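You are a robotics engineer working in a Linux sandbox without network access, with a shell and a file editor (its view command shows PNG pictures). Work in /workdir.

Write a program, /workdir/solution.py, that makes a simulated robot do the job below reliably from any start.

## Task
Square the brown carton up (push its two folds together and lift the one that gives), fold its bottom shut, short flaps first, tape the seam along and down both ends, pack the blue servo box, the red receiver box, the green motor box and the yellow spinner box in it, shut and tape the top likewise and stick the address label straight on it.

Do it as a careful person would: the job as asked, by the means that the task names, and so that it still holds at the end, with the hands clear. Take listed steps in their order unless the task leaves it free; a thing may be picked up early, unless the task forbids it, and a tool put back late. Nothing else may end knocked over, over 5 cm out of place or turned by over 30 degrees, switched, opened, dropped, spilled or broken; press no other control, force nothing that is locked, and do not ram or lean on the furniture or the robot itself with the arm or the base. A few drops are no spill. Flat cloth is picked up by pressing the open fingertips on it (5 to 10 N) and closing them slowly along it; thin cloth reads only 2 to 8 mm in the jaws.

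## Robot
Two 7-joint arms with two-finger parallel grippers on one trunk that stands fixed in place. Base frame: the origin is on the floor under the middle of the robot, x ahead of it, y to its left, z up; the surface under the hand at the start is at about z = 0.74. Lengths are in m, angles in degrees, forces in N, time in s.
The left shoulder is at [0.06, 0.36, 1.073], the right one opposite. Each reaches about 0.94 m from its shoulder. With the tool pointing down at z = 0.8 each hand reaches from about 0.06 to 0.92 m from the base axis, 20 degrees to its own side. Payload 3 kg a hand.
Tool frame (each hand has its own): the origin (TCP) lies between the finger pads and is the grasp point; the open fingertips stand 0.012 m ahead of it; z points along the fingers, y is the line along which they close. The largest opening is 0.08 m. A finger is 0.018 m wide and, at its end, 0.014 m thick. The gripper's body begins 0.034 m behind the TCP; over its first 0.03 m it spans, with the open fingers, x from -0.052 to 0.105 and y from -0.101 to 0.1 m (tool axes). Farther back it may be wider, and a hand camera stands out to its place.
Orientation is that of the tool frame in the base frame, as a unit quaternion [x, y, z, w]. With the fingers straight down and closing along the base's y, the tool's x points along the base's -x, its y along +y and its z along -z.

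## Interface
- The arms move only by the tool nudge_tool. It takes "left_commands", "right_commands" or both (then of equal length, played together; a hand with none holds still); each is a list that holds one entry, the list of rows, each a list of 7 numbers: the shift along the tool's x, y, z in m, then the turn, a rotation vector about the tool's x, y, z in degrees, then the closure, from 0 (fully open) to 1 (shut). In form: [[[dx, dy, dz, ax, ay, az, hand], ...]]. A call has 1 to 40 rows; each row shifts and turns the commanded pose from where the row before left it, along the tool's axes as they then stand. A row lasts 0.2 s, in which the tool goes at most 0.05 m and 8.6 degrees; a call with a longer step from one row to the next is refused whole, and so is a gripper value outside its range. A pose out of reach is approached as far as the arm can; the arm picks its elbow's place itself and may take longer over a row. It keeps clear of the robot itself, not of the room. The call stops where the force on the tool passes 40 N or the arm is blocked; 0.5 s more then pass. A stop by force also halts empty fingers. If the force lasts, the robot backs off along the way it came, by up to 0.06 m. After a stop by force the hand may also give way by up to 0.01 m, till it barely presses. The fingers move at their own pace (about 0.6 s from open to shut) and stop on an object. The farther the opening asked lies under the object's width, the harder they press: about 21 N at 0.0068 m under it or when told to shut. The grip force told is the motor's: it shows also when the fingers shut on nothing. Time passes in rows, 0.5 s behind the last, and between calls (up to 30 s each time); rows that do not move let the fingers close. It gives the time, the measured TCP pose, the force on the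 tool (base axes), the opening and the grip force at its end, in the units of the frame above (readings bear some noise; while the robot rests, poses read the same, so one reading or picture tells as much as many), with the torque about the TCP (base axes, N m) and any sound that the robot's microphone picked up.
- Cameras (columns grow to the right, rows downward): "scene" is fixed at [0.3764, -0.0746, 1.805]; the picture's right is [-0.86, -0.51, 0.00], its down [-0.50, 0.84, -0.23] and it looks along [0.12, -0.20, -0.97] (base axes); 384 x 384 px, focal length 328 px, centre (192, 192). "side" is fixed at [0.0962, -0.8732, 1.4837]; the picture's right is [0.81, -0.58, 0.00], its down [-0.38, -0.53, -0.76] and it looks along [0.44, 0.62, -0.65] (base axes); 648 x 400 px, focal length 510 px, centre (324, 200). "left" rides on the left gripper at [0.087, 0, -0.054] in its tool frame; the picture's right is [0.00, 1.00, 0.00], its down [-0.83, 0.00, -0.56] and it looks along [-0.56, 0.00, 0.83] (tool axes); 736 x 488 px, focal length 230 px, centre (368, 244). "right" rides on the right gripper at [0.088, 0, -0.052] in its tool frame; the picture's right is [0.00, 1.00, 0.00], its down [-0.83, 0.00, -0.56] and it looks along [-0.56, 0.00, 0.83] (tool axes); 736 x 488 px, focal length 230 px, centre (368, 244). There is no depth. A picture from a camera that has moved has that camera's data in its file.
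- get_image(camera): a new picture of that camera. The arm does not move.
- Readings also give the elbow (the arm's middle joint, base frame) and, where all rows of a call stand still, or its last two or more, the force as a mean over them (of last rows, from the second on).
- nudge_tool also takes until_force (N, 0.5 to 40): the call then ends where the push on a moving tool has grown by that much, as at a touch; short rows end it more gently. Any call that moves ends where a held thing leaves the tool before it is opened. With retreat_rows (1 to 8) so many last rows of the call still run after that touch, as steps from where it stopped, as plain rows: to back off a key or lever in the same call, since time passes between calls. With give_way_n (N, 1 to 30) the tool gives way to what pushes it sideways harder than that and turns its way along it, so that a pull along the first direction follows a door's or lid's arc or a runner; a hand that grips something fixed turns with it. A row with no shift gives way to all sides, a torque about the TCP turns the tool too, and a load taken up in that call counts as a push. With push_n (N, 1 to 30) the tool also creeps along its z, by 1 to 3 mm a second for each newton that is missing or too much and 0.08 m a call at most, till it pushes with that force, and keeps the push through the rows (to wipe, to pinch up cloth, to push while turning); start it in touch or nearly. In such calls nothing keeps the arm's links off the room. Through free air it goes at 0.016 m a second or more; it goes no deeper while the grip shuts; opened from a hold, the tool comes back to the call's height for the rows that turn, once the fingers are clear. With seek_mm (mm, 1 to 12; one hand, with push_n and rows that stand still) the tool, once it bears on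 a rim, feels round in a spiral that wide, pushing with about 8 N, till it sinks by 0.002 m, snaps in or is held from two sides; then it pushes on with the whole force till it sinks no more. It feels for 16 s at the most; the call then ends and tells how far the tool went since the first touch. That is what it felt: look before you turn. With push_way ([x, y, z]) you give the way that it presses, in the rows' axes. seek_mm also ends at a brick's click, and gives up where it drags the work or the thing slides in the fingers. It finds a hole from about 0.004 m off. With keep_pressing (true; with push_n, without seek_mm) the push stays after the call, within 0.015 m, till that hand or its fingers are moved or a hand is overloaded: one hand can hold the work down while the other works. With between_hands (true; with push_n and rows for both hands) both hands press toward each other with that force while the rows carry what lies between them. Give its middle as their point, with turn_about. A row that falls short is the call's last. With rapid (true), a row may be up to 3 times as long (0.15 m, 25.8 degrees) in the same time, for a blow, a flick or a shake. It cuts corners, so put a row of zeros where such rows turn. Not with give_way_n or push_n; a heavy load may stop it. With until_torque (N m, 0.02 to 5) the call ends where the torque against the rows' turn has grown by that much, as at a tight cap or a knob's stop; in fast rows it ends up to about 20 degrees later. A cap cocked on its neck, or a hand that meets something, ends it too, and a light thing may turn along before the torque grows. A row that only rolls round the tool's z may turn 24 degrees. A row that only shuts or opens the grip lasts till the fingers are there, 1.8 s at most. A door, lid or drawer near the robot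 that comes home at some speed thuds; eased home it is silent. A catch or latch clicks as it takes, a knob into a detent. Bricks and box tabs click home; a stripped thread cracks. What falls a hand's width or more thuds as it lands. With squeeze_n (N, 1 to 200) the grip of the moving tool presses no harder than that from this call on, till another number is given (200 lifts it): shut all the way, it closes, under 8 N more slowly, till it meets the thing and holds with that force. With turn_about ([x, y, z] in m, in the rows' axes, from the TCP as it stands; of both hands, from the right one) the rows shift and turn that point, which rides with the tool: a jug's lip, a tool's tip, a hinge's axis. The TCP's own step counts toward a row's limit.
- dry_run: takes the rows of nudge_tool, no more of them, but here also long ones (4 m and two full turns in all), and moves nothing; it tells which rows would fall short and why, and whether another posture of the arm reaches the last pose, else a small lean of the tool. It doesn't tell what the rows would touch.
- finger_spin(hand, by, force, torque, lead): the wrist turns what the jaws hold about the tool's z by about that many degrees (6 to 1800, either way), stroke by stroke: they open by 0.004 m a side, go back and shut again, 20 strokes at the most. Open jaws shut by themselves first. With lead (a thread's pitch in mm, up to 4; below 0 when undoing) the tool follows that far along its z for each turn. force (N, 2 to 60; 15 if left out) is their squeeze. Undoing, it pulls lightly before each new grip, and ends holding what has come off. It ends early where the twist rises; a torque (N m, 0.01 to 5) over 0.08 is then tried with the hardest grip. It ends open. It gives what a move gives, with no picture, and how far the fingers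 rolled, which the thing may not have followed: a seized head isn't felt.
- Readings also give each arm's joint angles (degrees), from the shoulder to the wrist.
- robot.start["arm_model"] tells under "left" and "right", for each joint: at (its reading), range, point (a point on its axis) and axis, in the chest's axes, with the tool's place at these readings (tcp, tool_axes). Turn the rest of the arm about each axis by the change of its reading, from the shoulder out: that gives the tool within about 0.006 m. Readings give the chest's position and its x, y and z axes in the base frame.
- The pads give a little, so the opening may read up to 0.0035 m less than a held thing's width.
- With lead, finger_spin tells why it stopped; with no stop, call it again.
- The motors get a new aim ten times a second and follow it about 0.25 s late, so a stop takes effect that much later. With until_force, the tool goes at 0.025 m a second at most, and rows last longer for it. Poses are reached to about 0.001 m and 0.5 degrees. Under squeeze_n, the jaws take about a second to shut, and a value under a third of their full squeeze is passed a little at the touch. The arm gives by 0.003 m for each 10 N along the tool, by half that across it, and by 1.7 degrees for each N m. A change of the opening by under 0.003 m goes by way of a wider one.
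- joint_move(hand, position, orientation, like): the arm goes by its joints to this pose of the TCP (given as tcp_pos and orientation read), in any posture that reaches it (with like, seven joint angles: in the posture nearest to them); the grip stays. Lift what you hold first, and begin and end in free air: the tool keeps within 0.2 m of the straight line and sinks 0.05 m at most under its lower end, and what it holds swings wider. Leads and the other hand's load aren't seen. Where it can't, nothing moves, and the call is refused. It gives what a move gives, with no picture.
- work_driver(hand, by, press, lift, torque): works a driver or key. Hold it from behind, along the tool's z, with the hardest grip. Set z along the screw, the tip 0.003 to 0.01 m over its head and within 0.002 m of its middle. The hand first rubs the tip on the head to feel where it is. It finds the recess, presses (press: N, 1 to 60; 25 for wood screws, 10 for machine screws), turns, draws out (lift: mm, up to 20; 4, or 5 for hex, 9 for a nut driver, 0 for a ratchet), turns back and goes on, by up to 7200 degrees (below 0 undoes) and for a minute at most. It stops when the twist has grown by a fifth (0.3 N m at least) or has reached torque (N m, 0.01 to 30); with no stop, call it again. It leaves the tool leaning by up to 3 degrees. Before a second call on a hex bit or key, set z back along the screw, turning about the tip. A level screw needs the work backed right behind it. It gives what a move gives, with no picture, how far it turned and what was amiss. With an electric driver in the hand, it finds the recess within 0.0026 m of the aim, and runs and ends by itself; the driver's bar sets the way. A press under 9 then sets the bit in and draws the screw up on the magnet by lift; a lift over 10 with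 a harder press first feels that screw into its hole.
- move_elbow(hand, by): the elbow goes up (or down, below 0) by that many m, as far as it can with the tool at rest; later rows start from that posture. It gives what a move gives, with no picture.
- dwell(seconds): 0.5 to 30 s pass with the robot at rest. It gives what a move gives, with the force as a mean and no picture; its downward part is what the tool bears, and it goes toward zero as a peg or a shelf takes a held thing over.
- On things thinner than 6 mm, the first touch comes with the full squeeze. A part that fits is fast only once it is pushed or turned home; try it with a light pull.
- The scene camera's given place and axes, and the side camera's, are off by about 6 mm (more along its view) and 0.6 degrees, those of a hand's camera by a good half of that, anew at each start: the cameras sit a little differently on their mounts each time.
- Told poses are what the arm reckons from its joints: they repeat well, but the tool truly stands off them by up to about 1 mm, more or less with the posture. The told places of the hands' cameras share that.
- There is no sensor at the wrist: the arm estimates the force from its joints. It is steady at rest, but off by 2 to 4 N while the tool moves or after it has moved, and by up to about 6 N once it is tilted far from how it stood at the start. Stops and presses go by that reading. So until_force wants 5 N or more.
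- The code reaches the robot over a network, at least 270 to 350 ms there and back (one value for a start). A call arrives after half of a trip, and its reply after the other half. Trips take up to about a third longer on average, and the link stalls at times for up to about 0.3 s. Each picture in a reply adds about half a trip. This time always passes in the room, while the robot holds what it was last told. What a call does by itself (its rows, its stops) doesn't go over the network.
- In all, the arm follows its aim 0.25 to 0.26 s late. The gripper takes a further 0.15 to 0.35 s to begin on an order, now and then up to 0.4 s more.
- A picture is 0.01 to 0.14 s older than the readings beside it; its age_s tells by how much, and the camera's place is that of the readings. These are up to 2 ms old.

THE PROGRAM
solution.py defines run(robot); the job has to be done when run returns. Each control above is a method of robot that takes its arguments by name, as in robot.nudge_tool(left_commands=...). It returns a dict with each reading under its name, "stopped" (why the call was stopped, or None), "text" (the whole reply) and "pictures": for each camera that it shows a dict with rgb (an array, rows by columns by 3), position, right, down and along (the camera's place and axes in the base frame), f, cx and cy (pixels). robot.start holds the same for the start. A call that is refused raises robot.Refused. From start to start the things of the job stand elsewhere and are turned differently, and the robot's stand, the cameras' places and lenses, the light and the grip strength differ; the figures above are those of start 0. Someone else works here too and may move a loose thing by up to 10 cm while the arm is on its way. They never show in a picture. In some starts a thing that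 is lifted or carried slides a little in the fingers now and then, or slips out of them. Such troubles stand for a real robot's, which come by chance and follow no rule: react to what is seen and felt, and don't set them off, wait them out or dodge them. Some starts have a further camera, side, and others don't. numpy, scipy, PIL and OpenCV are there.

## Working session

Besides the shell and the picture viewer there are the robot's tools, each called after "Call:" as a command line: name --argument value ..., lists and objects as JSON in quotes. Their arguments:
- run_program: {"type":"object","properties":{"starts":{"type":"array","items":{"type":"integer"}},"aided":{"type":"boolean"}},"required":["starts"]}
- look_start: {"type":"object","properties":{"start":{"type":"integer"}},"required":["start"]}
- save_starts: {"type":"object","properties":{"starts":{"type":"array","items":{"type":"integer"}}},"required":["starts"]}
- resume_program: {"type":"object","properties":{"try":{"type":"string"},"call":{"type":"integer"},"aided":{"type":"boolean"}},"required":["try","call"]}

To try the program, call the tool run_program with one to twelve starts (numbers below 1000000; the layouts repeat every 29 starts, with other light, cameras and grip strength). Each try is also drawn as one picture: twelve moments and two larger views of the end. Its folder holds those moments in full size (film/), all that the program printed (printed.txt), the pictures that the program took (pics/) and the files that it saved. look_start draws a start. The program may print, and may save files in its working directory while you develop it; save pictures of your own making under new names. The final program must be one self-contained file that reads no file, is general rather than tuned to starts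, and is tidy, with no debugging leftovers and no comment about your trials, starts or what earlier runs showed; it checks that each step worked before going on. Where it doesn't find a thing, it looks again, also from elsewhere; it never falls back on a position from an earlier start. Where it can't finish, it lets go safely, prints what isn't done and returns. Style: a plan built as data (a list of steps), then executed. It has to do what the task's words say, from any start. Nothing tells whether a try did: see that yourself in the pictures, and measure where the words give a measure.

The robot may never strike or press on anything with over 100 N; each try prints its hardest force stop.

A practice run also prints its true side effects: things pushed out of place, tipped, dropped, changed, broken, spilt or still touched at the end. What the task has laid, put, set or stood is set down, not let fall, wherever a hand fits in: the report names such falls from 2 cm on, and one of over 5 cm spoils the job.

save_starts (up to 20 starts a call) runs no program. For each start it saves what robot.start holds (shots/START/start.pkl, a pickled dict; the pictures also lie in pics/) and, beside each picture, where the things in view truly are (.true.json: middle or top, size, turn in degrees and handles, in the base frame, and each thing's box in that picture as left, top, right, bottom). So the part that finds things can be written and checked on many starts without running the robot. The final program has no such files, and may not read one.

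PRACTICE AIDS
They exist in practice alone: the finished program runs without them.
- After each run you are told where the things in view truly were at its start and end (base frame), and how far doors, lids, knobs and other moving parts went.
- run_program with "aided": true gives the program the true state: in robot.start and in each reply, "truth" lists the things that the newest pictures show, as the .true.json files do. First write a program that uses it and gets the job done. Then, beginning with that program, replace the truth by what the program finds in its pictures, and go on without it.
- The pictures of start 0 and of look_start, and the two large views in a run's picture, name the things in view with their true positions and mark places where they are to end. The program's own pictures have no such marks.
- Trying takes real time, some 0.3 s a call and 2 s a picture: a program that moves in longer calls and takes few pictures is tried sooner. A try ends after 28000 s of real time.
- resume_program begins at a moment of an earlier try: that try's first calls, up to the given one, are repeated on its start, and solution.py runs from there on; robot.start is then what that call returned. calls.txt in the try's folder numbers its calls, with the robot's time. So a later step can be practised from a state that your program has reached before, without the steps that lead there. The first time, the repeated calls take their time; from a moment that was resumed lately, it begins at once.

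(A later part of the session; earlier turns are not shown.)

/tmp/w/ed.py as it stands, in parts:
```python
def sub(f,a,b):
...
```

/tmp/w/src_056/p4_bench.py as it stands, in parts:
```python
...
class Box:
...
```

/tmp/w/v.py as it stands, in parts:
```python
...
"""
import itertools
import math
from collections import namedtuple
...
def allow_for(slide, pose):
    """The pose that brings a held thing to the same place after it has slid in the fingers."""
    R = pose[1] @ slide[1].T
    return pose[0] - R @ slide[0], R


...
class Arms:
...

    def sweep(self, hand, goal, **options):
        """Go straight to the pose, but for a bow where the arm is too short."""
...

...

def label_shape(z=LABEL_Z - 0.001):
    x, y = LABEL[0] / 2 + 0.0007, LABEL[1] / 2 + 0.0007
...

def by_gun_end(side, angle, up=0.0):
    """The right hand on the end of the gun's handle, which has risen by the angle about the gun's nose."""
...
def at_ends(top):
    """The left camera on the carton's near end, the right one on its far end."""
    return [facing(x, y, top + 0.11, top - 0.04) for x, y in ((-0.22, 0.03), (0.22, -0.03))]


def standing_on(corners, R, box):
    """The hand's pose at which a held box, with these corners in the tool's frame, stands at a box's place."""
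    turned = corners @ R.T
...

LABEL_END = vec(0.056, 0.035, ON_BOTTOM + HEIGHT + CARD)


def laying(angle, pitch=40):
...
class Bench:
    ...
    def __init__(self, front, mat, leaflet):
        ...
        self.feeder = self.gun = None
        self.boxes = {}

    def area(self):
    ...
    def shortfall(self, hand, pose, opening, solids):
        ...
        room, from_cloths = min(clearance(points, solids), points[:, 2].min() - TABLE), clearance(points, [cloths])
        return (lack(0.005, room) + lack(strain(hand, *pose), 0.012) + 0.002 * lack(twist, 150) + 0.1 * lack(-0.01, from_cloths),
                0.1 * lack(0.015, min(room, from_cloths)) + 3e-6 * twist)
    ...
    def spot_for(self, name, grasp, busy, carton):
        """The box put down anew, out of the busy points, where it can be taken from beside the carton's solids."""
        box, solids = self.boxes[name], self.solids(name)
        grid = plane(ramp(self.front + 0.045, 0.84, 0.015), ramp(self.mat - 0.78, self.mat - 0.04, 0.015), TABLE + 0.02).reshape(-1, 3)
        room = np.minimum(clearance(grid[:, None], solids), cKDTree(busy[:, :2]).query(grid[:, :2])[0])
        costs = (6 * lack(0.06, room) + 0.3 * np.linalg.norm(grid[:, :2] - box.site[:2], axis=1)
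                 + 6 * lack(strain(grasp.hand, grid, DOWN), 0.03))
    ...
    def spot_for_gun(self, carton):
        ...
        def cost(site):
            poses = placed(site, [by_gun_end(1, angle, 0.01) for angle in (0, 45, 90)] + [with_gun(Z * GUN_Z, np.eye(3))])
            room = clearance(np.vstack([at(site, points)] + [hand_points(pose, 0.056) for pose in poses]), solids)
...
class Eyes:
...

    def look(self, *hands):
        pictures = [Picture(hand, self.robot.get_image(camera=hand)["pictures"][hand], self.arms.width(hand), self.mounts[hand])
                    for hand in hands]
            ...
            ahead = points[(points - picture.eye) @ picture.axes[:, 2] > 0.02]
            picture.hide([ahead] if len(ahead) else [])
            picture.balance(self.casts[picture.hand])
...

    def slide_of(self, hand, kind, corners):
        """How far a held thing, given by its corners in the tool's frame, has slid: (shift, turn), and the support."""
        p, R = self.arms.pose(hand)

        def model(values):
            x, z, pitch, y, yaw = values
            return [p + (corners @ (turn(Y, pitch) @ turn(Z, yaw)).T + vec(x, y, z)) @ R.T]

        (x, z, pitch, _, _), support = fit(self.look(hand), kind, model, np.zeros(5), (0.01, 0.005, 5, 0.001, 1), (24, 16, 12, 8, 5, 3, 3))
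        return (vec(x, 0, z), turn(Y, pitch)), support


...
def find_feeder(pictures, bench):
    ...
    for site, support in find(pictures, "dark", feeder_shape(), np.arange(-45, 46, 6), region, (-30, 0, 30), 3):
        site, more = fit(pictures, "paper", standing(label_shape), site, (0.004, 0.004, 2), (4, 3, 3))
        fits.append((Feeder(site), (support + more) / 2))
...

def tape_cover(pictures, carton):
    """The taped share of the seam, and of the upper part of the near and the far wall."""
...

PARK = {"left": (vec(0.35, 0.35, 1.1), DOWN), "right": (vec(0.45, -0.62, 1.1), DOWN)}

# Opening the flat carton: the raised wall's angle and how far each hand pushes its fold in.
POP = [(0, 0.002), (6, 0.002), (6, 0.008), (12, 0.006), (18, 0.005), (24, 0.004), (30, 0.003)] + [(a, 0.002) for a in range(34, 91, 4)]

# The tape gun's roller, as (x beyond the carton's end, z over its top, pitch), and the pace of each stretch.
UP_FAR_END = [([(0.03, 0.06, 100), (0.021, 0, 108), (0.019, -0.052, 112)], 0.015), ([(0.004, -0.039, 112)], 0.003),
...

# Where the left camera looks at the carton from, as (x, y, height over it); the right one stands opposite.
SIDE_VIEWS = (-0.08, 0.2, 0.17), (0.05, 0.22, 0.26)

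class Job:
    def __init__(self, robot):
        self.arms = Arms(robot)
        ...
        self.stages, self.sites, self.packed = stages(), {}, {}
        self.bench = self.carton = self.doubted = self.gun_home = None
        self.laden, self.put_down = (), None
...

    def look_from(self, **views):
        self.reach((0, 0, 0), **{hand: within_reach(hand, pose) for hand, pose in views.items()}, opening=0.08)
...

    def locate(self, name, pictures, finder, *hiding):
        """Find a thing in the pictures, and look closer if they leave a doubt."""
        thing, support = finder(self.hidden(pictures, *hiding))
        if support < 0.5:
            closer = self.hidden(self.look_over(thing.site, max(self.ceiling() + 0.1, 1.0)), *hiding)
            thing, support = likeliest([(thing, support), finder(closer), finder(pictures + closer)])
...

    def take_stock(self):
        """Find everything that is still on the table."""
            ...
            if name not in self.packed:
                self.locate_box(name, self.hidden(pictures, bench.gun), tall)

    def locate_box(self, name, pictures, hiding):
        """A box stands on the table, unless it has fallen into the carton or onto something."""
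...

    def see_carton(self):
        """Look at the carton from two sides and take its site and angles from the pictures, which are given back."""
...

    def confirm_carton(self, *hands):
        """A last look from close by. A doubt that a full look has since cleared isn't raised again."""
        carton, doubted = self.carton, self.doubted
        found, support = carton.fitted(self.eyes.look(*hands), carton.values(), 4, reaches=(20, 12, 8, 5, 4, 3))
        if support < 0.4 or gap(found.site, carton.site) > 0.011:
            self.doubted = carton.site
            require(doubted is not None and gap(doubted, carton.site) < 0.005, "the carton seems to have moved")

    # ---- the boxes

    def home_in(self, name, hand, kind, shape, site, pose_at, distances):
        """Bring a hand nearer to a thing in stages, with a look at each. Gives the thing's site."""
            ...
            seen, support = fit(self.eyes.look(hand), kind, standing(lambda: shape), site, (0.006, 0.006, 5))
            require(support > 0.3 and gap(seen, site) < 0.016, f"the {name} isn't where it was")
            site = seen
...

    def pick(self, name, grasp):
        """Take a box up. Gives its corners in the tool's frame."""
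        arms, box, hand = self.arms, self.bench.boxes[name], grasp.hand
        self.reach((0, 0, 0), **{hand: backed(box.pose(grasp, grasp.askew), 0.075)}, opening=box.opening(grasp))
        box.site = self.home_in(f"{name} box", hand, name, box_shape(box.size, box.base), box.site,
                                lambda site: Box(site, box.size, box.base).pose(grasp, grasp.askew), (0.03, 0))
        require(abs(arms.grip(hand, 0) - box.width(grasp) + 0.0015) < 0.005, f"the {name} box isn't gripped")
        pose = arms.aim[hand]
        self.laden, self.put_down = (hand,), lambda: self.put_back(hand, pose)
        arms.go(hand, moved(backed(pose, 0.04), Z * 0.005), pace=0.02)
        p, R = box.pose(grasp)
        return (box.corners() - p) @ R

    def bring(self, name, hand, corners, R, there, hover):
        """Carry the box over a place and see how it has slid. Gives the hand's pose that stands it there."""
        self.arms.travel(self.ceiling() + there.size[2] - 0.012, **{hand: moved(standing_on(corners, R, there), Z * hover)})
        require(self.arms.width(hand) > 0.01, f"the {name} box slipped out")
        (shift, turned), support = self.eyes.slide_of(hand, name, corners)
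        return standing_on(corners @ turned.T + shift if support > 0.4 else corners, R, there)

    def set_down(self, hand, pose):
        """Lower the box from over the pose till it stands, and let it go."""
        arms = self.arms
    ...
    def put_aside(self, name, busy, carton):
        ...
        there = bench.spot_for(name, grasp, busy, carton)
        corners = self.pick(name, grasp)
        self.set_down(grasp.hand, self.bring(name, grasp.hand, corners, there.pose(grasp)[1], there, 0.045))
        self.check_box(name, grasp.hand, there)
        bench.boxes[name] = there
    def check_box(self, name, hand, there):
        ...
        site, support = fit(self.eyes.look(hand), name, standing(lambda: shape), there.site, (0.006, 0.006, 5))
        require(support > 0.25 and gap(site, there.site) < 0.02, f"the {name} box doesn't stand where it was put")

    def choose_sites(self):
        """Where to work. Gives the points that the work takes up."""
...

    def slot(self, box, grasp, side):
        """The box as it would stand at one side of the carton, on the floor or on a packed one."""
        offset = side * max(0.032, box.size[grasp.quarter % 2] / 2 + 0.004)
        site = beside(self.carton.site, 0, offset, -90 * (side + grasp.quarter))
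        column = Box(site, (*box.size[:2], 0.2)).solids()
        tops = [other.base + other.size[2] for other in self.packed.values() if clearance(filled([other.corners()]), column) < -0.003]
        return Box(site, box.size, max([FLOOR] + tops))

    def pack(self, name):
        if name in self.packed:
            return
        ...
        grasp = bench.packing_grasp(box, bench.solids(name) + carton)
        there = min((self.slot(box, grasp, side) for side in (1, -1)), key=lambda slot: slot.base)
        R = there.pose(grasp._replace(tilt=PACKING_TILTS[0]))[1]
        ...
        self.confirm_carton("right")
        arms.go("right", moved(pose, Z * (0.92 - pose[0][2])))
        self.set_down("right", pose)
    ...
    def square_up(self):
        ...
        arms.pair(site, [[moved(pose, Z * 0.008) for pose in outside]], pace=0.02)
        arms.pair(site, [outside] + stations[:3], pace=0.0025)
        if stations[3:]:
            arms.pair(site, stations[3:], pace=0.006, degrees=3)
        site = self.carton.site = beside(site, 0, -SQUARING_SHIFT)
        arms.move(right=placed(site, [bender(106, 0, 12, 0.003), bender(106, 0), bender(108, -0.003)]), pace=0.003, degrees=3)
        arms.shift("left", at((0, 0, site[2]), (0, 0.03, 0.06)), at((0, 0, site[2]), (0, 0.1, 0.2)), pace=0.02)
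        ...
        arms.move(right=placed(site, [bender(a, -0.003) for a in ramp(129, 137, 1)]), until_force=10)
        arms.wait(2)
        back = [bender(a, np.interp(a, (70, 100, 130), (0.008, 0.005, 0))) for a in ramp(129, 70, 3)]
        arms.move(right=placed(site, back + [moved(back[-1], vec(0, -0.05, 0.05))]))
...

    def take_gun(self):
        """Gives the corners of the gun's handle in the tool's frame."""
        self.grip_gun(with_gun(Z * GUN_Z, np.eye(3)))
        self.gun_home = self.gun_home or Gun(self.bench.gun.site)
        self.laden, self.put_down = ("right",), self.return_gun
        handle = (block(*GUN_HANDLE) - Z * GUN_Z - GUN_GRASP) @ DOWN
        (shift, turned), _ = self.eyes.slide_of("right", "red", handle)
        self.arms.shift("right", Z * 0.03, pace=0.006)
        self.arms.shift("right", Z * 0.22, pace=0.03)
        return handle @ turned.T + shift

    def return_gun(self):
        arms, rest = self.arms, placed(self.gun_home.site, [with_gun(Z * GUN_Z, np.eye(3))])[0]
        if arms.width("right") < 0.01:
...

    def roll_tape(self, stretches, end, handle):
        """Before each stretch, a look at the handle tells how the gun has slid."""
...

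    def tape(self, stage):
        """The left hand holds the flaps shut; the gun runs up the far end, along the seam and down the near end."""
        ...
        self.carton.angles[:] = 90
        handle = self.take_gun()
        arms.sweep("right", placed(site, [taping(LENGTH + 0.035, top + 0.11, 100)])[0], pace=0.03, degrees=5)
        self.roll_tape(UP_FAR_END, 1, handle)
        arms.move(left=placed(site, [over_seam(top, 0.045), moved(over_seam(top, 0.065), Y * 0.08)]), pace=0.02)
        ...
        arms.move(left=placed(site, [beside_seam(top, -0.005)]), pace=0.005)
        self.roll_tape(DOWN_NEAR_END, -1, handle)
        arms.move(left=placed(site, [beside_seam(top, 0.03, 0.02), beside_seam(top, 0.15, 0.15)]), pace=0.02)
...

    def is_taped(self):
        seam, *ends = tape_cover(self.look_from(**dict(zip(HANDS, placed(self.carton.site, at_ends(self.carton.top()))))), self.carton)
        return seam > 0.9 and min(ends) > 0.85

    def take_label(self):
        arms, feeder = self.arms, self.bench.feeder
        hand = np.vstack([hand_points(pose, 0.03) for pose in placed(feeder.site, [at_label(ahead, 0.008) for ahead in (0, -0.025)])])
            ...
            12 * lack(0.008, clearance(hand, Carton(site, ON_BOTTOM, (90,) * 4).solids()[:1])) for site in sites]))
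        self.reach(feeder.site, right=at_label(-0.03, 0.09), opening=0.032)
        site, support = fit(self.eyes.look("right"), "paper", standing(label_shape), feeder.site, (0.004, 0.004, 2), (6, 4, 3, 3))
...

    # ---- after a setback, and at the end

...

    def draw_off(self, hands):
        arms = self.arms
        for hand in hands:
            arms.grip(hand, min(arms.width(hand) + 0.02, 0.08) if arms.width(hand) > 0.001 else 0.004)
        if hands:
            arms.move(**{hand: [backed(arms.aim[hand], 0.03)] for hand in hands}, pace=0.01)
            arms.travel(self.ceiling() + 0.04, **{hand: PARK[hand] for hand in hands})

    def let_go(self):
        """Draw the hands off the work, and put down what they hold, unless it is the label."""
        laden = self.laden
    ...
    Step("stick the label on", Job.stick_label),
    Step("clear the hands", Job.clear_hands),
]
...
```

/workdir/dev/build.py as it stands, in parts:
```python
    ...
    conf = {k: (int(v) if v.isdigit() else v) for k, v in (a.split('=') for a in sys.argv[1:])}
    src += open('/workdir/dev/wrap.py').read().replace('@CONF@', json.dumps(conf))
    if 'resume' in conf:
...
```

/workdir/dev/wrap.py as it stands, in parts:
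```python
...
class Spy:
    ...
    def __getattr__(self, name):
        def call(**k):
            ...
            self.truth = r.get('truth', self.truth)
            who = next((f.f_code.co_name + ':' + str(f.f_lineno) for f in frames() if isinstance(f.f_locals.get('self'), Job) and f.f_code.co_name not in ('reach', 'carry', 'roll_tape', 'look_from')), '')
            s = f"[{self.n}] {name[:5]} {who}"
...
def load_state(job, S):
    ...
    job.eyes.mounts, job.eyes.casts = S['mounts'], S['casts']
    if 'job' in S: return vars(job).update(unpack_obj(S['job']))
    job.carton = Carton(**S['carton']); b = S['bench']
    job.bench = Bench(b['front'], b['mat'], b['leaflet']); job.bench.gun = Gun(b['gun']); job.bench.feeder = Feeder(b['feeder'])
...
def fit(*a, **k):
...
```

View /tmp/w/o.png

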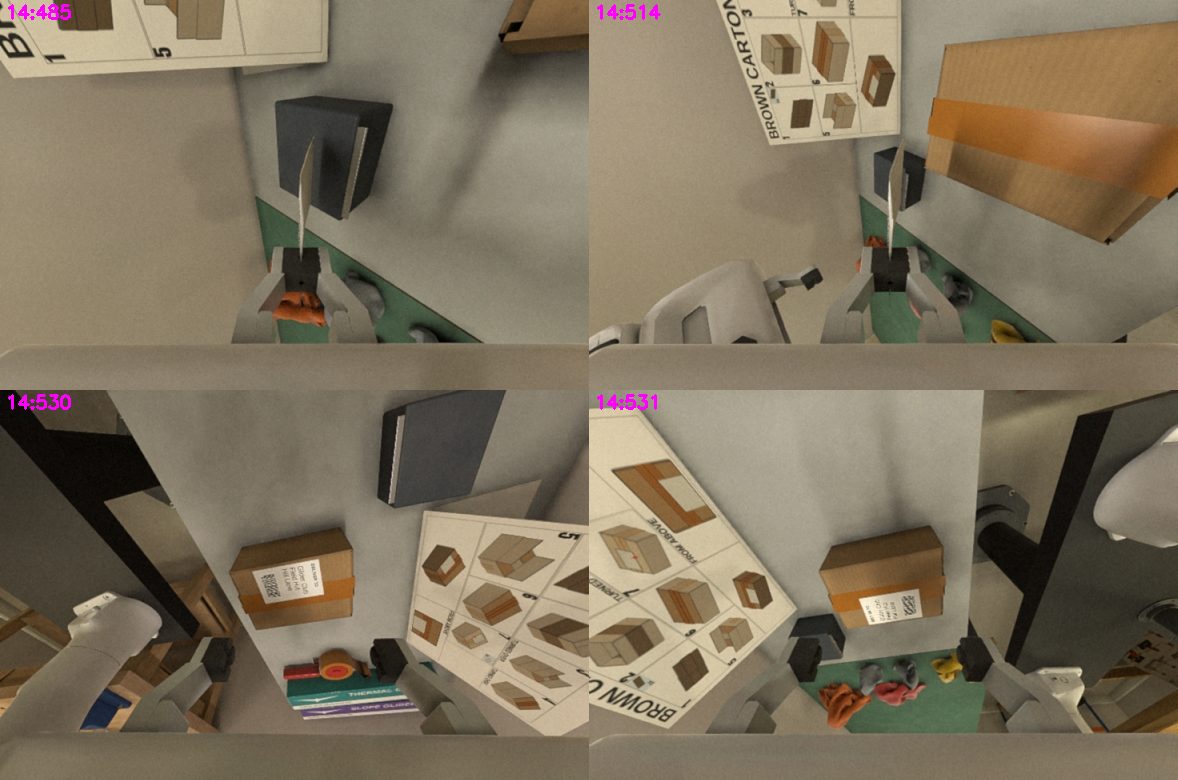

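```bash
cp -r /workdir/src /tmp/w/src_057; cd /tmp/w; cat > e1.py <<'E'
from ed import sub
import re
# ---- arms
sub('p1','''    def sweep(self, hand, goal, **options):''','''    def take_posture(self, hand, pose, joints):
        """In free air: go to the pose in the posture nearest to these joint angles."""
        self.reading = self.robot.joint_move(hand=hand, position=pose[0].tolist(), like=list(joints),
                                             orientation=Rotation.from_matrix(pose[1]).as_quat().tolist())
        self.aim[hand] = self.pose(hand) if self.reading["stopped"] else pose
        require(not self.reading["stopped"], self.reading["stopped"])

    def sweep(self, hand, goal, **options):''')
# ---- eyes
sub('p5','''    def slide_of(self, hand, kind, corners):
        """How far a held thing, given by its corners in the tool's frame, has slid: (shift, turn), and the support."""
        p, R = self.arms.pose(hand)

        def model(values):
            x, z, pitch, y, yaw = values
            return [p + (corners @ (turn(Y, pitch) @ turn(Z, yaw)).T + vec(x, y, z)) @ R.T]

        (x, z, pitch, _, _), support = fit(self.look(hand), kind, model, np.zeros(5), (0.01, 0.005, 5, 0.001, 1), (24, 16, 12, 8, 5, 3, 3))
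        return (vec(x, 0, z), turn(Y, pitch)), support
''','''    def slide_of(self, picture, kind, corners, bend):
        """How a thing has slid in the right hand, as (x, z, turn about y), and the support.

        Its corners are given in the tool's frame. It may also have bent or twisted about the axis bend.
        """
        p, R = self.arms.pose("right")

        def model(values):
            x, z, pitch, y, bent = values
            return [p + (corners @ (turn(Y, pitch) @ turn(bend, bent)).T + vec(x, y, z)) @ R.T]

        values, support = fit([picture], kind, model, np.zeros(5), (0.006, 0.005, 5, 0.001, 2), (24, 16, 12, 8, 5, 3, 3))
        return values[:3], support
''')
sub('p5','''    def look(self, *hands):
        pictures =''','''    def look(self, *hands, hiding=True):
        """Pictures by these hands' cameras; what the other hand may cover is left out."""
        pictures =''')
sub('p5','picture.hide([ahead] if len(ahead) else [])','picture.hide([ahead] if hiding and len(ahead) else [])')
sub('p1','''    R = pose[1] @ slide[1].T
    return pose[0] - R @ slide[0], R''','''    x, z, degrees = slide
    R = pose[1] @ turn(Y, -degrees)
    return pose[0] - R @ vec(x, 0, z), R''')
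sub('p5','''def tape_cover(''','''def find_label(pictures, site, z=LABEL_Z - 0.001, leeway=1):
    """The label near a site, lying flat at a height."""
    return fit(pictures, "paper", standing(lambda: label_shape(z)), site, leeway * vec(0.004, 0.004, 2), np.repeat((6 * leeway, 4, 3), 2))


def tape_cover(''')
sub('p5','''site, more = fit(pictures, "paper", standing(label_shape), site, (0.004, 0.004, 2), (4, 3, 3))''','''site, more = find_label(pictures, site)''')
sub('p2','def label_shape(z=LABEL_Z - 0.001):','def label_shape(z):')
# ---- bench
sub('p4','''        self.boxes = {}
''','''        self.boxes, self.misses = {}, []
''')
sub('p4','''        return (lack(0.005, room) + lack(strain(hand, *pose), 0.012) + 0.002 * lack(twist, 150) + 0.1 * lack(-0.01, from_cloths),''',
'''        missed = sum(other == hand and np.linalg.norm(p - pose[0]) < 0.012 and np.linalg.norm(between(R, pose[1])) < 0.4
                     for other, (p, R) in self.misses)
        return (lack(0.005, room) + lack(strain(hand, *pose), 0.012) + 0.001 * lack(twist, 138) + 0.1 * lack(-0.01, from_cloths)
                + 0.02 * missed,''')
sub('p4','''        box, solids = self.boxes[name], self.solids(name)
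        grid''','''        box, solids = self.boxes[name], self.solids(name)
        on_gun = hand_points(placed(self.gun.site, [ON_GUN])[0], 0.075)
        busy = np.vstack([busy, on_gun[on_gun[:, 2] < TABLE + 0.075]])
        grid''')
sub('p4','[with_gun(Z * GUN_Z, np.eye(3))]','[ON_GUN]')
sub('p3','''def by_gun_end(''','''ON_GUN = with_gun(Z * GUN_Z, np.eye(3))


def by_gun_end(''')
sub('p3','''    return [facing(x, y, top + 0.11, top - 0.04) for x, y in ((-0.22, 0.03), (0.22, -0.03))]''','''    return [facing(x, y, top + 0.11, top - 0.04) for x, y in ((-0.22, 0.03), (0.22, -0.03))]


def at_held_label():
    return facing(0.16, 0.24, LABEL_END[2] + 0.26, LABEL_END[2])''')
sub('p3','''LABEL_END = vec(0.056, 0.035, ON_BOTTOM + HEIGHT + CARD)
''','''LABEL_END = vec(0.056, 0.035, ON_BOTTOM + HEIGHT + CARD)
HELD_LABEL = block((-LABEL[1] / 2, 0, 0), (LABEL[1] / 2, 0, LABEL[0]))[[0, 1, 4, 5]] @ turn(X, -10).T
''')
s=open('/workdir/src/p6_job.py').read()
def between(a,b): return s[s.index(a):s.index(b)]
sub('p6',between('PARK = {','# Opening the flat'),'''# Where the hands wait, and the arms' joint angles there; those with which the right arm handles the label.
PARK = {"left": (vec(0.35, 0.35, 1.1), DOWN), "right": (vec(0.45, -0.62, 1.1), DOWN)}
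POSTURE = {"left": (0, -50, 0, 157, 0, 74, 0), "right": (-33, -15, 0, 130, 0, 65, -33)}
ELBOW_OUT = (-100, 36, 110, 150, -112, 35, 8)

''')
sub('p6',between("# The tape gun's roller","# Where the left camera"),'''# The tape gun's way, in stretches. Each has the roller's stations as (x beyond the carton's end, z over its top, pitch),
# a pace, and perhaps the push (x, z) with which the carton should bear the roller at its end.
UP_FAR_END = [
    ([(0.03, 0.06, 100), (0.021, 0, 108), (0.019, -0.054, 112)], 0.015, None),
    ([(0.001, -0.038, 112)], 0.003, None),
    ([(0.001, -0.003, 112)], 0.006, None),
    ([(0.001, 0.012, 112), (0.002, 0.019, 108), (-0.006, 0.019, 97), (-0.008, 0.011, 95)], 0.003, (0, 2)),
    ([(-0.014, 0.008, 93)], 0.003, (0, 8)),
    ([(-0.034, 0.008, 89)], 0.005, (0, 8)),
    ([(-0.068, 0.008, 85)], 0.006, (0, 8)),
]
DOWN_NEAR_END = [
    ([(-0.105, 0.008, 83)], 0.008, (0, 8)),
    ([(-0.062, 0.008, 80)], 0.008, (0, 8)),
    ([(-0.025, 0.008, 72), (0.002, 0.008, 62)], 0.008, None),
    ([(0.016, 0.008, 55), (0.015, -0.003, 20), (0.007, -0.005, 20)], 0.004, (-6, 0)),
    ([(0.007, -0.017, 20)], 0.004, (-6, 0)),
    ([(0.007, -0.044, 20)], 0.006, None),
    ([(0.018, -0.05, 25), (0.02, -0.05, 55), (0.064, -0.05, 55)], 0.005, None),
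    ([(0.074, 0.05, 62)], 0.02, None),
]
GUN_STIFFNESS = 2000

''')
sub('p6','''class Job:
    def __init__(self, robot):''','''class Roller:
    """Leads the held tape gun over the carton. Its slide along the handle is felt, its slide across is seen."""

    def __init__(self, arms, eyes, carton):
        self.arms, self.eyes, self.carton = arms, eyes, carton
        self.handle = (block(*GUN_HANDLE) - Z * GUN_Z - GUN_GRASP) @ DOWN
        self.slide, self.first, self.rest = np.zeros(3), np.zeros(3), None
        self.see_slide()
        self.first, self.slide = self.slide, np.zeros(3)

    def see_slide(self):
        require(self.arms.width("right") > 0.01, "the tape gun slipped out")
        slide, support = self.eyes.slide_of(*self.eyes.look("right"), "red", self.handle, Z)
        if support > 0.5:
            self.slide[1:] = (slide - self.first)[1:]

    def run(self, stretches, end):
        arms, site, top = self.arms, self.carton.site, self.carton.top()
        for stations, pace, push in stretches:
            self.see_slide()
            way = placed(site, [taping(end * (LENGTH + x), top + z, pitch) for x, z, pitch in stations])
            arms.go("right", *(allow_for(self.slide, pose) for pose in way), pace=pace, degrees=3.5)
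            self.rest = arms.force("right") if self.rest is None else self.rest
            if push:
                wanted = vec(push[0], 0, push[1])
                missing = (wanted - arms.force("right") + self.rest) @ unit(wanted)
                self.slide[0] = np.clip(self.slide[0] + missing / GUN_STIFFNESS, -0.02, 0.012)


class Job:
    def __init__(self, robot):''')
sub('p6','self.bench = self.carton = self.doubted = self.gun_home = None','self.bench = self.carton = self.doubted = self.sought = self.gun_home = None')
sub('p6','''    def look_from(self, **views):''','''    def park(self, *hands):
        """Take empty hands to where they wait, and undo what their arms have wound up."""
        for hand in hands:
            with contextlib.suppress(OutOfReach):
                self.arms.travel(self.ceiling() + 0.06, **{hand: PARK[hand]}, tries=1)
            self.arms.take_posture(hand, PARK[hand], POSTURE[hand])

    def look_from(self, **views):''')
sub('p1','import itertools\n','import contextlib\nimport itertools\n')
sub('p6',between('    def locate(self','    def take_stock'),'''    def locate(self, name, pictures, finder, *hiding, enough=0.5):
        """Find a thing in the pictures, and look closer if they leave a doubt."""
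        thing, support = finder(self.hidden(pictures, *hiding))
        if support < enough:
            closer = self.hidden(self.look_over(thing.site, max(self.ceiling() + 0.1, 1.0)), *hiding)
            thing, support = likeliest([(thing, min(support, 0.4)), finder(closer), finder(pictures + closer)])
        require(support > 0.35, f"the {name} isn't found")
        return thing

''')
sub('p6','self.locate_box(name, self.hidden(pictures, bench.gun), tall)','self.locate_box(name, self.hidden(pictures, bench.gun))')
sub('p6','def locate_box(self, name, pictures, hiding):','def locate_box(self, name, pictures):')
sub('p6',between('''        if support < 0.5:
            bases, region''','    def see_carton'),'''        strayed = name == self.sought or (name in bench.boxes and math.dist(box.site[:2], bench.boxes[name].site[:2]) > 0.012)
        if support < 0.5 or strayed:
            bases, region = TABLE + vec(0, 0.02, 0.04, 0.075, 0.115), np.add(bench.area(), (-0.02, 0, 0, 0.05))
            box = self.locate(f"{name} box", pictures, lambda seen: find_box(seen, name, region, bases), bench.gun, enough=1.1)
        bench.boxes[name] = box

''')
sub('p6',between('    def confirm_carton','    # ---- the boxes'),'''    def confirm_carton(self, *hands):
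        """A last look from close by; gives the carton's site. A doubt that a full look has cleared isn't raised again."""
        carton, doubted = self.carton, self.doubted
        found, support = carton.fitted(self.eyes.look(*hands), carton.values(), 4, reaches=(20, 12, 8, 5, 4, 3))
        if support > 0.4 and gap(found.site, carton.site) < 0.019:
            return found.site
        self.doubted = carton.site
        require(doubted is not None and gap(doubted, carton.site) < 0.005, "the carton seems to have moved")
        return carton.site

''')
sub('p6','require(support > 0.3 and gap(seen, site) < 0.016','require(support > 0.2 and gap(seen, site) < 0.016')
sub('p6',between('    def pick(self','    def set_down'),'''    def pick(self, name, grasp):
        """Take a box up. Gives its corners in the tool's frame. A grasp that fails is remembered as a miss."""
        arms, box, hand = self.arms, self.bench.boxes[name], grasp.hand
        self.sought = name
        self.bench.misses.append((hand, box.pose(grasp, grasp.askew)))
        self.reach((0, 0, 0), **{hand: backed(box.pose(grasp, grasp.askew), 0.075)}, opening=box.opening(grasp))
        box.site = self.home_in(f"{name} box", hand, name, box_shape(box.size, box.base), box.site,
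                                lambda site: Box(site, box.size, box.base).pose(grasp, grasp.askew), (0.03, 0))
        require(abs(arms.grip(hand, 0) - box.width(grasp) + 0.0015) < 0.005, f"the {name} box isn't gripped")
        self.bench.misses.pop()
        pose = arms.aim[hand]
        self.laden, self.put_down = (hand,), lambda: self.put_back(hand, pose)
        arms.go(hand, moved(backed(pose, 0.04), Z * 0.005), pace=0.02)
        p, R = box.pose(grasp)
        return (box.corners() - p) @ R

    def bring(self, name, hand, pose):
        """Carry a box over everything to the hand's pose."""
        self.arms.travel(self.ceiling() + self.bench.boxes[name].size[2] - 0.004, **{hand: pose})
        require(self.arms.width(hand) > 0.01, f"the {name} box slipped out")

''')
sub('p6','''        corners = self.pick(name, grasp)
        self.set_down(grasp.hand, self.bring(name, grasp.hand, corners, there.pose(grasp)[1], there, 0.045))
''','''        pose = standing_on(self.pick(name, grasp), there.pose(grasp)[1], there)
        self.bring(name, grasp.hand, moved(pose, Z * 0.045))
        self.set_down(grasp.hand, pose)
''')
sub('p6','''f"the {name} box doesn't stand where it was put")
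''','''f"the {name} box doesn't stand where it was put")
        there.site, self.sought = site, None
''')
sub('p6','require(support > 0.25 and gap(site, there.site) < 0.02,','require(support > 0.22 and gap(site, there.site) < 0.025,')
sub('p6',between('    def slot(self','    def pack('),'''    def slot(self, box, grasp, side):
        """The box as it would stand at one side of the carton, on the floor or on a packed one; the hand's orientation."""
        offset = side * max(0.032, box.size[grasp.quarter % 2] / 2 + 0.004)
        site = beside(self.carton.site, 0, offset, -90 * (side + grasp.quarter))
        column = Box(site, (*box.size[:2], 0.2)).solids()
        tops = [other.base + other.size[2] for other in self.packed.values() if clearance(filled([other.corners()]), column) < -0.006]
        there = Box(site, box.size, max([FLOOR] + tops))
        return there, there.pose(grasp._replace(tilt=PACKING_TILTS[0]))[1]

''')
sub('p6',between('        there = min((self.slot','        arms.go("right", moved(pose, Z * (0.92'),'''        side, corners = min((1, -1), key=lambda side: self.slot(box, grasp, side)[0].base), self.pick(name, grasp)
        there, R = self.slot(box, grasp, side)
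        self.bring(name, "right", (vec(*there.site[:2], 1.0), R))
        self.carton.site = self.confirm_carton("right")
        there, R = self.slot(box, grasp, side)
        pose = standing_on(corners, R, there)
''')
sub('p6',between('        arms.move(right=placed(site, [bender(106, 0, 12','        arms.wait(2)\n        back'),'''        arms.move(right=placed(site, [bender(106, 0, 12, 0.003), bender(106, 0)]), pace=0.003, degrees=3)
        for sink in (0.003, 0.006, 0.009):
            arms.move(right=placed(site, [bender(108, -sink)]), pace=0.003)
            if (arms.force("right") - rest)[2] > 7:
                break
        arms.shift("left", at((0, 0, site[2]), (0, 0.03, 0.06)), at((0, 0, site[2]), (0, 0.1, 0.2)), pace=0.02)
        arms.move(right=placed(site, [bender(a, -sink) for a in ramp(110, 128, 2.5)]))
        arms.move(right=placed(site, [bender(a, -sink) for a in ramp(129, 137, 1)]), until_force=10)
''')
sub('p6','''        arms.pair(site, [outside] + stations[:3], pace=0.0025)
''','''        rest = arms.force("right")
        arms.pair(site, [outside] + stations[:3], pace=0.0025)
''')
sub('p6',between('    def take_gun','    def return_gun'),'''    def take_gun(self):
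        self.grip_gun(ON_GUN)
        self.gun_home = self.gun_home or Gun(self.bench.gun.site)
        self.laden, self.put_down = ("right",), self.return_gun
        roller = Roller(self.arms, self.eyes, self.carton)
        self.arms.shift("right", Z * 0.03, pace=0.006)
        self.arms.shift("right", Z * 0.22, pace=0.03)
        return roller

''')
sub('p6','placed(self.gun_home.site, [with_gun(Z * GUN_Z, np.eye(3))])[0]','placed(self.gun_home.site, [ON_GUN])[0]')
sub('p6',between('    def roll_tape','    def tape(self'),'')
sub('p6','''        handle = self.take_gun()
''','''        self.park("right")
        roller = self.take_gun()
''')
sub('p6','self.roll_tape(UP_FAR_END, 1, handle)','roller.run(UP_FAR_END, 1)')
sub('p6','self.roll_tape(DOWN_NEAR_END, -1, handle)','roller.run(DOWN_NEAR_END, -1)')
sub('p6',between('    def is_taped','    def take_label'),'''    def is_taped(self):
        views = zip(HANDS, placed(self.carton.site, at_ends(self.carton.top())))
        seam, *ends = tape_cover([self.look_from(**{hand: pose})[0] for hand, pose in views], self.carton)
        return seam > 0.9 and min(ends) > 0.75

''')
sub('p6',between('        self.reach(feeder.site, right=at_label','    # ---- after a setback'),'''        self.park(*HANDS)
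        hover = placed(feeder.site, [at_label(-0.03, 0.09)])[0]
        arms.take_posture("right", (vec(0.55, -0.4, 1.1), hover[1]), ELBOW_OUT)
        arms.opening["right"] = 0.032
        arms.travel(self.ceiling(), right=hover)
        site, support = find_label(self.eyes.look("right"), feeder.site)
        require(support > 0.4, "the label isn't on its feeder")
        arms.move(right=placed(site, [at_label(-0.025, 0.006)]), pace=0.02)
        arms.move(right=placed(site, [at_label(0, 0.006), at_label(0, 0.002)]), pace=0.005)
        arms.grip("right", 0)
        arms.move(right=placed(site, [at_label(-0.003, 0.02)]), pace=0.004)
        arms.move(right=placed(site, [at_label(-0.01, 0.1)]), pace=0.008)
        require(find_label(self.eyes.look("right"), site)[1] < 0.6, "the label didn't come off its feeder")
        self.laden = ("right",)

    def stick_label(self):
        """Lay the label down from its far end on; the left fingers hold it while the right ones let go."""
        if not self.laden:
            return
        arms, site = self.arms, self.carton.site
        arms.travel(TABLE + 0.28, right=placed(site, [moved(laying(51), Z * 0.1)])[0], pace=0.025, degrees=6)
        self.confirm_carton("right")
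        arms.move(right=placed(site, [moved(laying(51), Z * 0.04)]), pace=0.015)
        arms.travel(self.ceiling(), left=placed(site, [at_held_label()])[0])
        slide, support = self.eyes.slide_of(*self.eyes.look("left", hiding=False), "paper", HELD_LABEL, X)
        require(support > 0.2, "the label isn't in the fingers")
        slide *= np.abs(slide / (0.004, 0.004, 2)).max() > 1

        def lay(poses, **options):
            arms.go("right", *(allow_for(slide, pose) for pose in placed(site, poses)), **options)

        lay([moved(laying(51), Z * 0.04)])
        lay([laying(a) for a in ramp(51, 13, 6)], pace=0.005)
        self.laden, arms.opening["left"] = (), 0
        arms.travel(self.ceiling(), left=placed(site, [moved(on_label(0.015, 0.05), Y * 0.1)])[0])
        arms.move(left=placed(site, [on_label(0.015, 0.03)]), pace=0.02)
        arms.move(left=placed(site, [on_label(0.015, -0.003)]), pace=0.005)
        arms.grip("right", 0.012)
        lay([moved(laying(13, 50), vec(-0.028, 0, 0.008))], pace=0.002, degrees=3)
        lay([moved(laying(13, 50), vec(-0.035, 0, 0.06))], pace=0.008)
        arms.move(left=placed(site, [on_label(0.015, 0.025)]), pace=0.006)
        self.park("right")

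    def press_label(self):
        """Press the label on, from its far end to its near one, and see that it lies flat and straight."""
        site = self.carton.site
        self.reach(site, left=on_label(0.05, 0.03))
        self.arms.move(left=placed(site, [on_label(along, up) for along in (0.05, 0.08, 0.1) for up in (0.025, -0.003, 0.025)]), pace=0.006)
        pictures = self.see_carton()
        label, support = find_label(pictures, beside(self.carton.site, LABEL_END[0] - LABEL[0] / 2, LABEL_END[1]), LABEL_END[2], 3)
        require(support > 0.5, "the label doesn't lie flat on the carton")
        require(abs(label[2] - self.carton.site[2]) < 6, "the label is askew")

''')
sub('p6',between('    def draw_off','    def let_go'),'''    def draw_off(self, hands):
        arms = self.arms
        for hand in hands:
            if arms.opening[hand] == 0:
                arms.grip(hand, min(arms.width(hand) + 0.012, 0.08))
            with contextlib.suppress(OutOfReach):
                arms.go(hand, moved(backed(arms.aim[hand], 0.025), Z * 0.015), pace=0.01)
        self.park(*hands)

''')
sub('p7' if 0 else 'p6','''    Step("clear the hands"''','''    Step("press it on", Job.press_label),
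    Step("clear the hands"''')
sub('/workdir/dev/wrap.py','''f.f_code.co_name not in ('reach', 'carry', 'roll_tape', 'look_from')''','''f.f_code.co_name not in ('reach', 'carry', 'look_from', 'park', 'lay')''')
sub('/workdir/dev/wrap.py',"sys._getframe(2).f_code.co_name == 'confirm_carton'","sys._getframe(2).f_code.co_name in ('confirm_carton', 'take_label', 'press_label')")
sub('/workdir/dev/wrap.py',"if 'job' in S: return vars(job).update(unpack_obj(S['job']))","""if 'job' in S:
        vars(job).update(unpack_obj(S['job'])); vars(job.bench).setdefault('misses', []); return""")
E
python3 e1.py && cd /workdir && dev/build.py x=1 && python3 - <<'E'
import sys; sys.path.insert(0,'/tmp/w')
from v import *
p,R=laying(51); print((HELD_LABEL@R.T+p-LABEL_END).round(3))
E
cat /tmp/w/mk.py | head -60
```

```text
[[-0.071  0.038  0.088]
 [ 0.002  0.038  0.001]
 [-0.071 -0.038  0.088]
 [ 0.002 -0.038  0.001]]
# the whole plan on the mock, with vision stubbed out
import sys,os,pickle,time,numpy as np
sys.path.insert(0,'/workdir/dev')
import v as S
from mock import Mock
import plan
for n in ('Box','Gun','Feeder','Bench'): setattr(plan,n,getattr(S,n))
class J(S.Job):
    def take_stock(self):
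        self.bench,flat=plan.bench(self.s); self.carton=S.Carton(flat,None,[2])
    def see_carton(self,*a): return []
    def confirm_carton(self,*h): pass
    def is_taped(self): self.flip=not getattr(self,'flip',True); return True
    def pick(self,name,g):
        self.notes+=f' {name[0]}{g.hand[0].upper()}{g.tilt}'+(f'!{g.shortfall*1000:.0f}' if g.shortfall>0.0005 else ''); return S.Job.pick(self,name,g)
S.fit=lambda pictures,kind,model,guess,*a,**k:(S.vec(*guess),1.0)
S.Eyes.look=lambda self,*h:[]
S.Arms.width=lambda self,h:0.04
real=S.require
S.require=lambda c,m: None if 'gripped' in str(m) else real(c,m)
for s in map(int,sys.argv[1:]):
    m=Mock(s); j=J(m); j.s=s; j.notes=''; out=''; t0=time.time()
    for st in S.PLAN:
        n0=len(m.trace); getattr(j,st.action.__name__)(*st.arguments)
        bad=[(S.strain(h,*t[h]),h,t[h]) for t in m.trace[n0:] for h in S.HANDS]
        if bad and max(b[0] for b in bad)>0.013:
            w,h,(p,R)=max(bad,key=lambda b:b[0]); out+=f'\n     {st.name} {h} {round(w*1000)} {np.round(p,2).tolist()}'
        if st.name=='make room': j.notes+=' |'
    print(s,f"t{m.r['clock']:.0f} cpu{time.time()-t0:.0f}",j.notes,out,flush=True)
```

```bash
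cd /workdir; ls; ls runs | tail -20; wc -l src/*.py; cat dev/build.py
```

```text
__pycache__
dev
pics
runs
shots
solution.py
src
start0
050_start10
051_start10
052_start10
053_start10
054_start10
055_start10
056_start12
056_start14
056_start19
056_start22
056_start25
056_start3
056_start4
056_start8
057_start12
057_start14
057_start19
057_start25
057_start4
057_start8
  341 src/p1_base.py
  330 src/p2_vision.py
  153 src/p3_poses.py
  277 src/p4_bench.py
  128 src/p5_eyes.py
  696 src/p6_job.py
   30 src/p7_run.py
 1955 total
#!/usr/bin/env python3
"""build.py final | build.py [key=value ...]"""
import sys, glob, json, py_compile, re
src = ''.join(open(f).read() for f in sorted(glob.glob('/workdir/src/p*.py')))
open('/tmp/w/v.py', 'w').write(src)
if sys.argv[1:] != ['final']:
    conf = {k: (int(v) if v.isdigit() else v) for k, v in (a.split('=') for a in sys.argv[1:])}
    src += open('/workdir/dev/wrap.py').read().replace('@CONF@', json.dumps(conf))
    if 'resume' in conf:
        print([l for l in open(f"/workdir/runs/{conf['resume']}/log.txt") if l.startswith(f"==== {conf['step']} ")])
open('/workdir/solution.py', 'w').write(src); py_compile.compile('/workdir/solution.py', doraise=True)
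```

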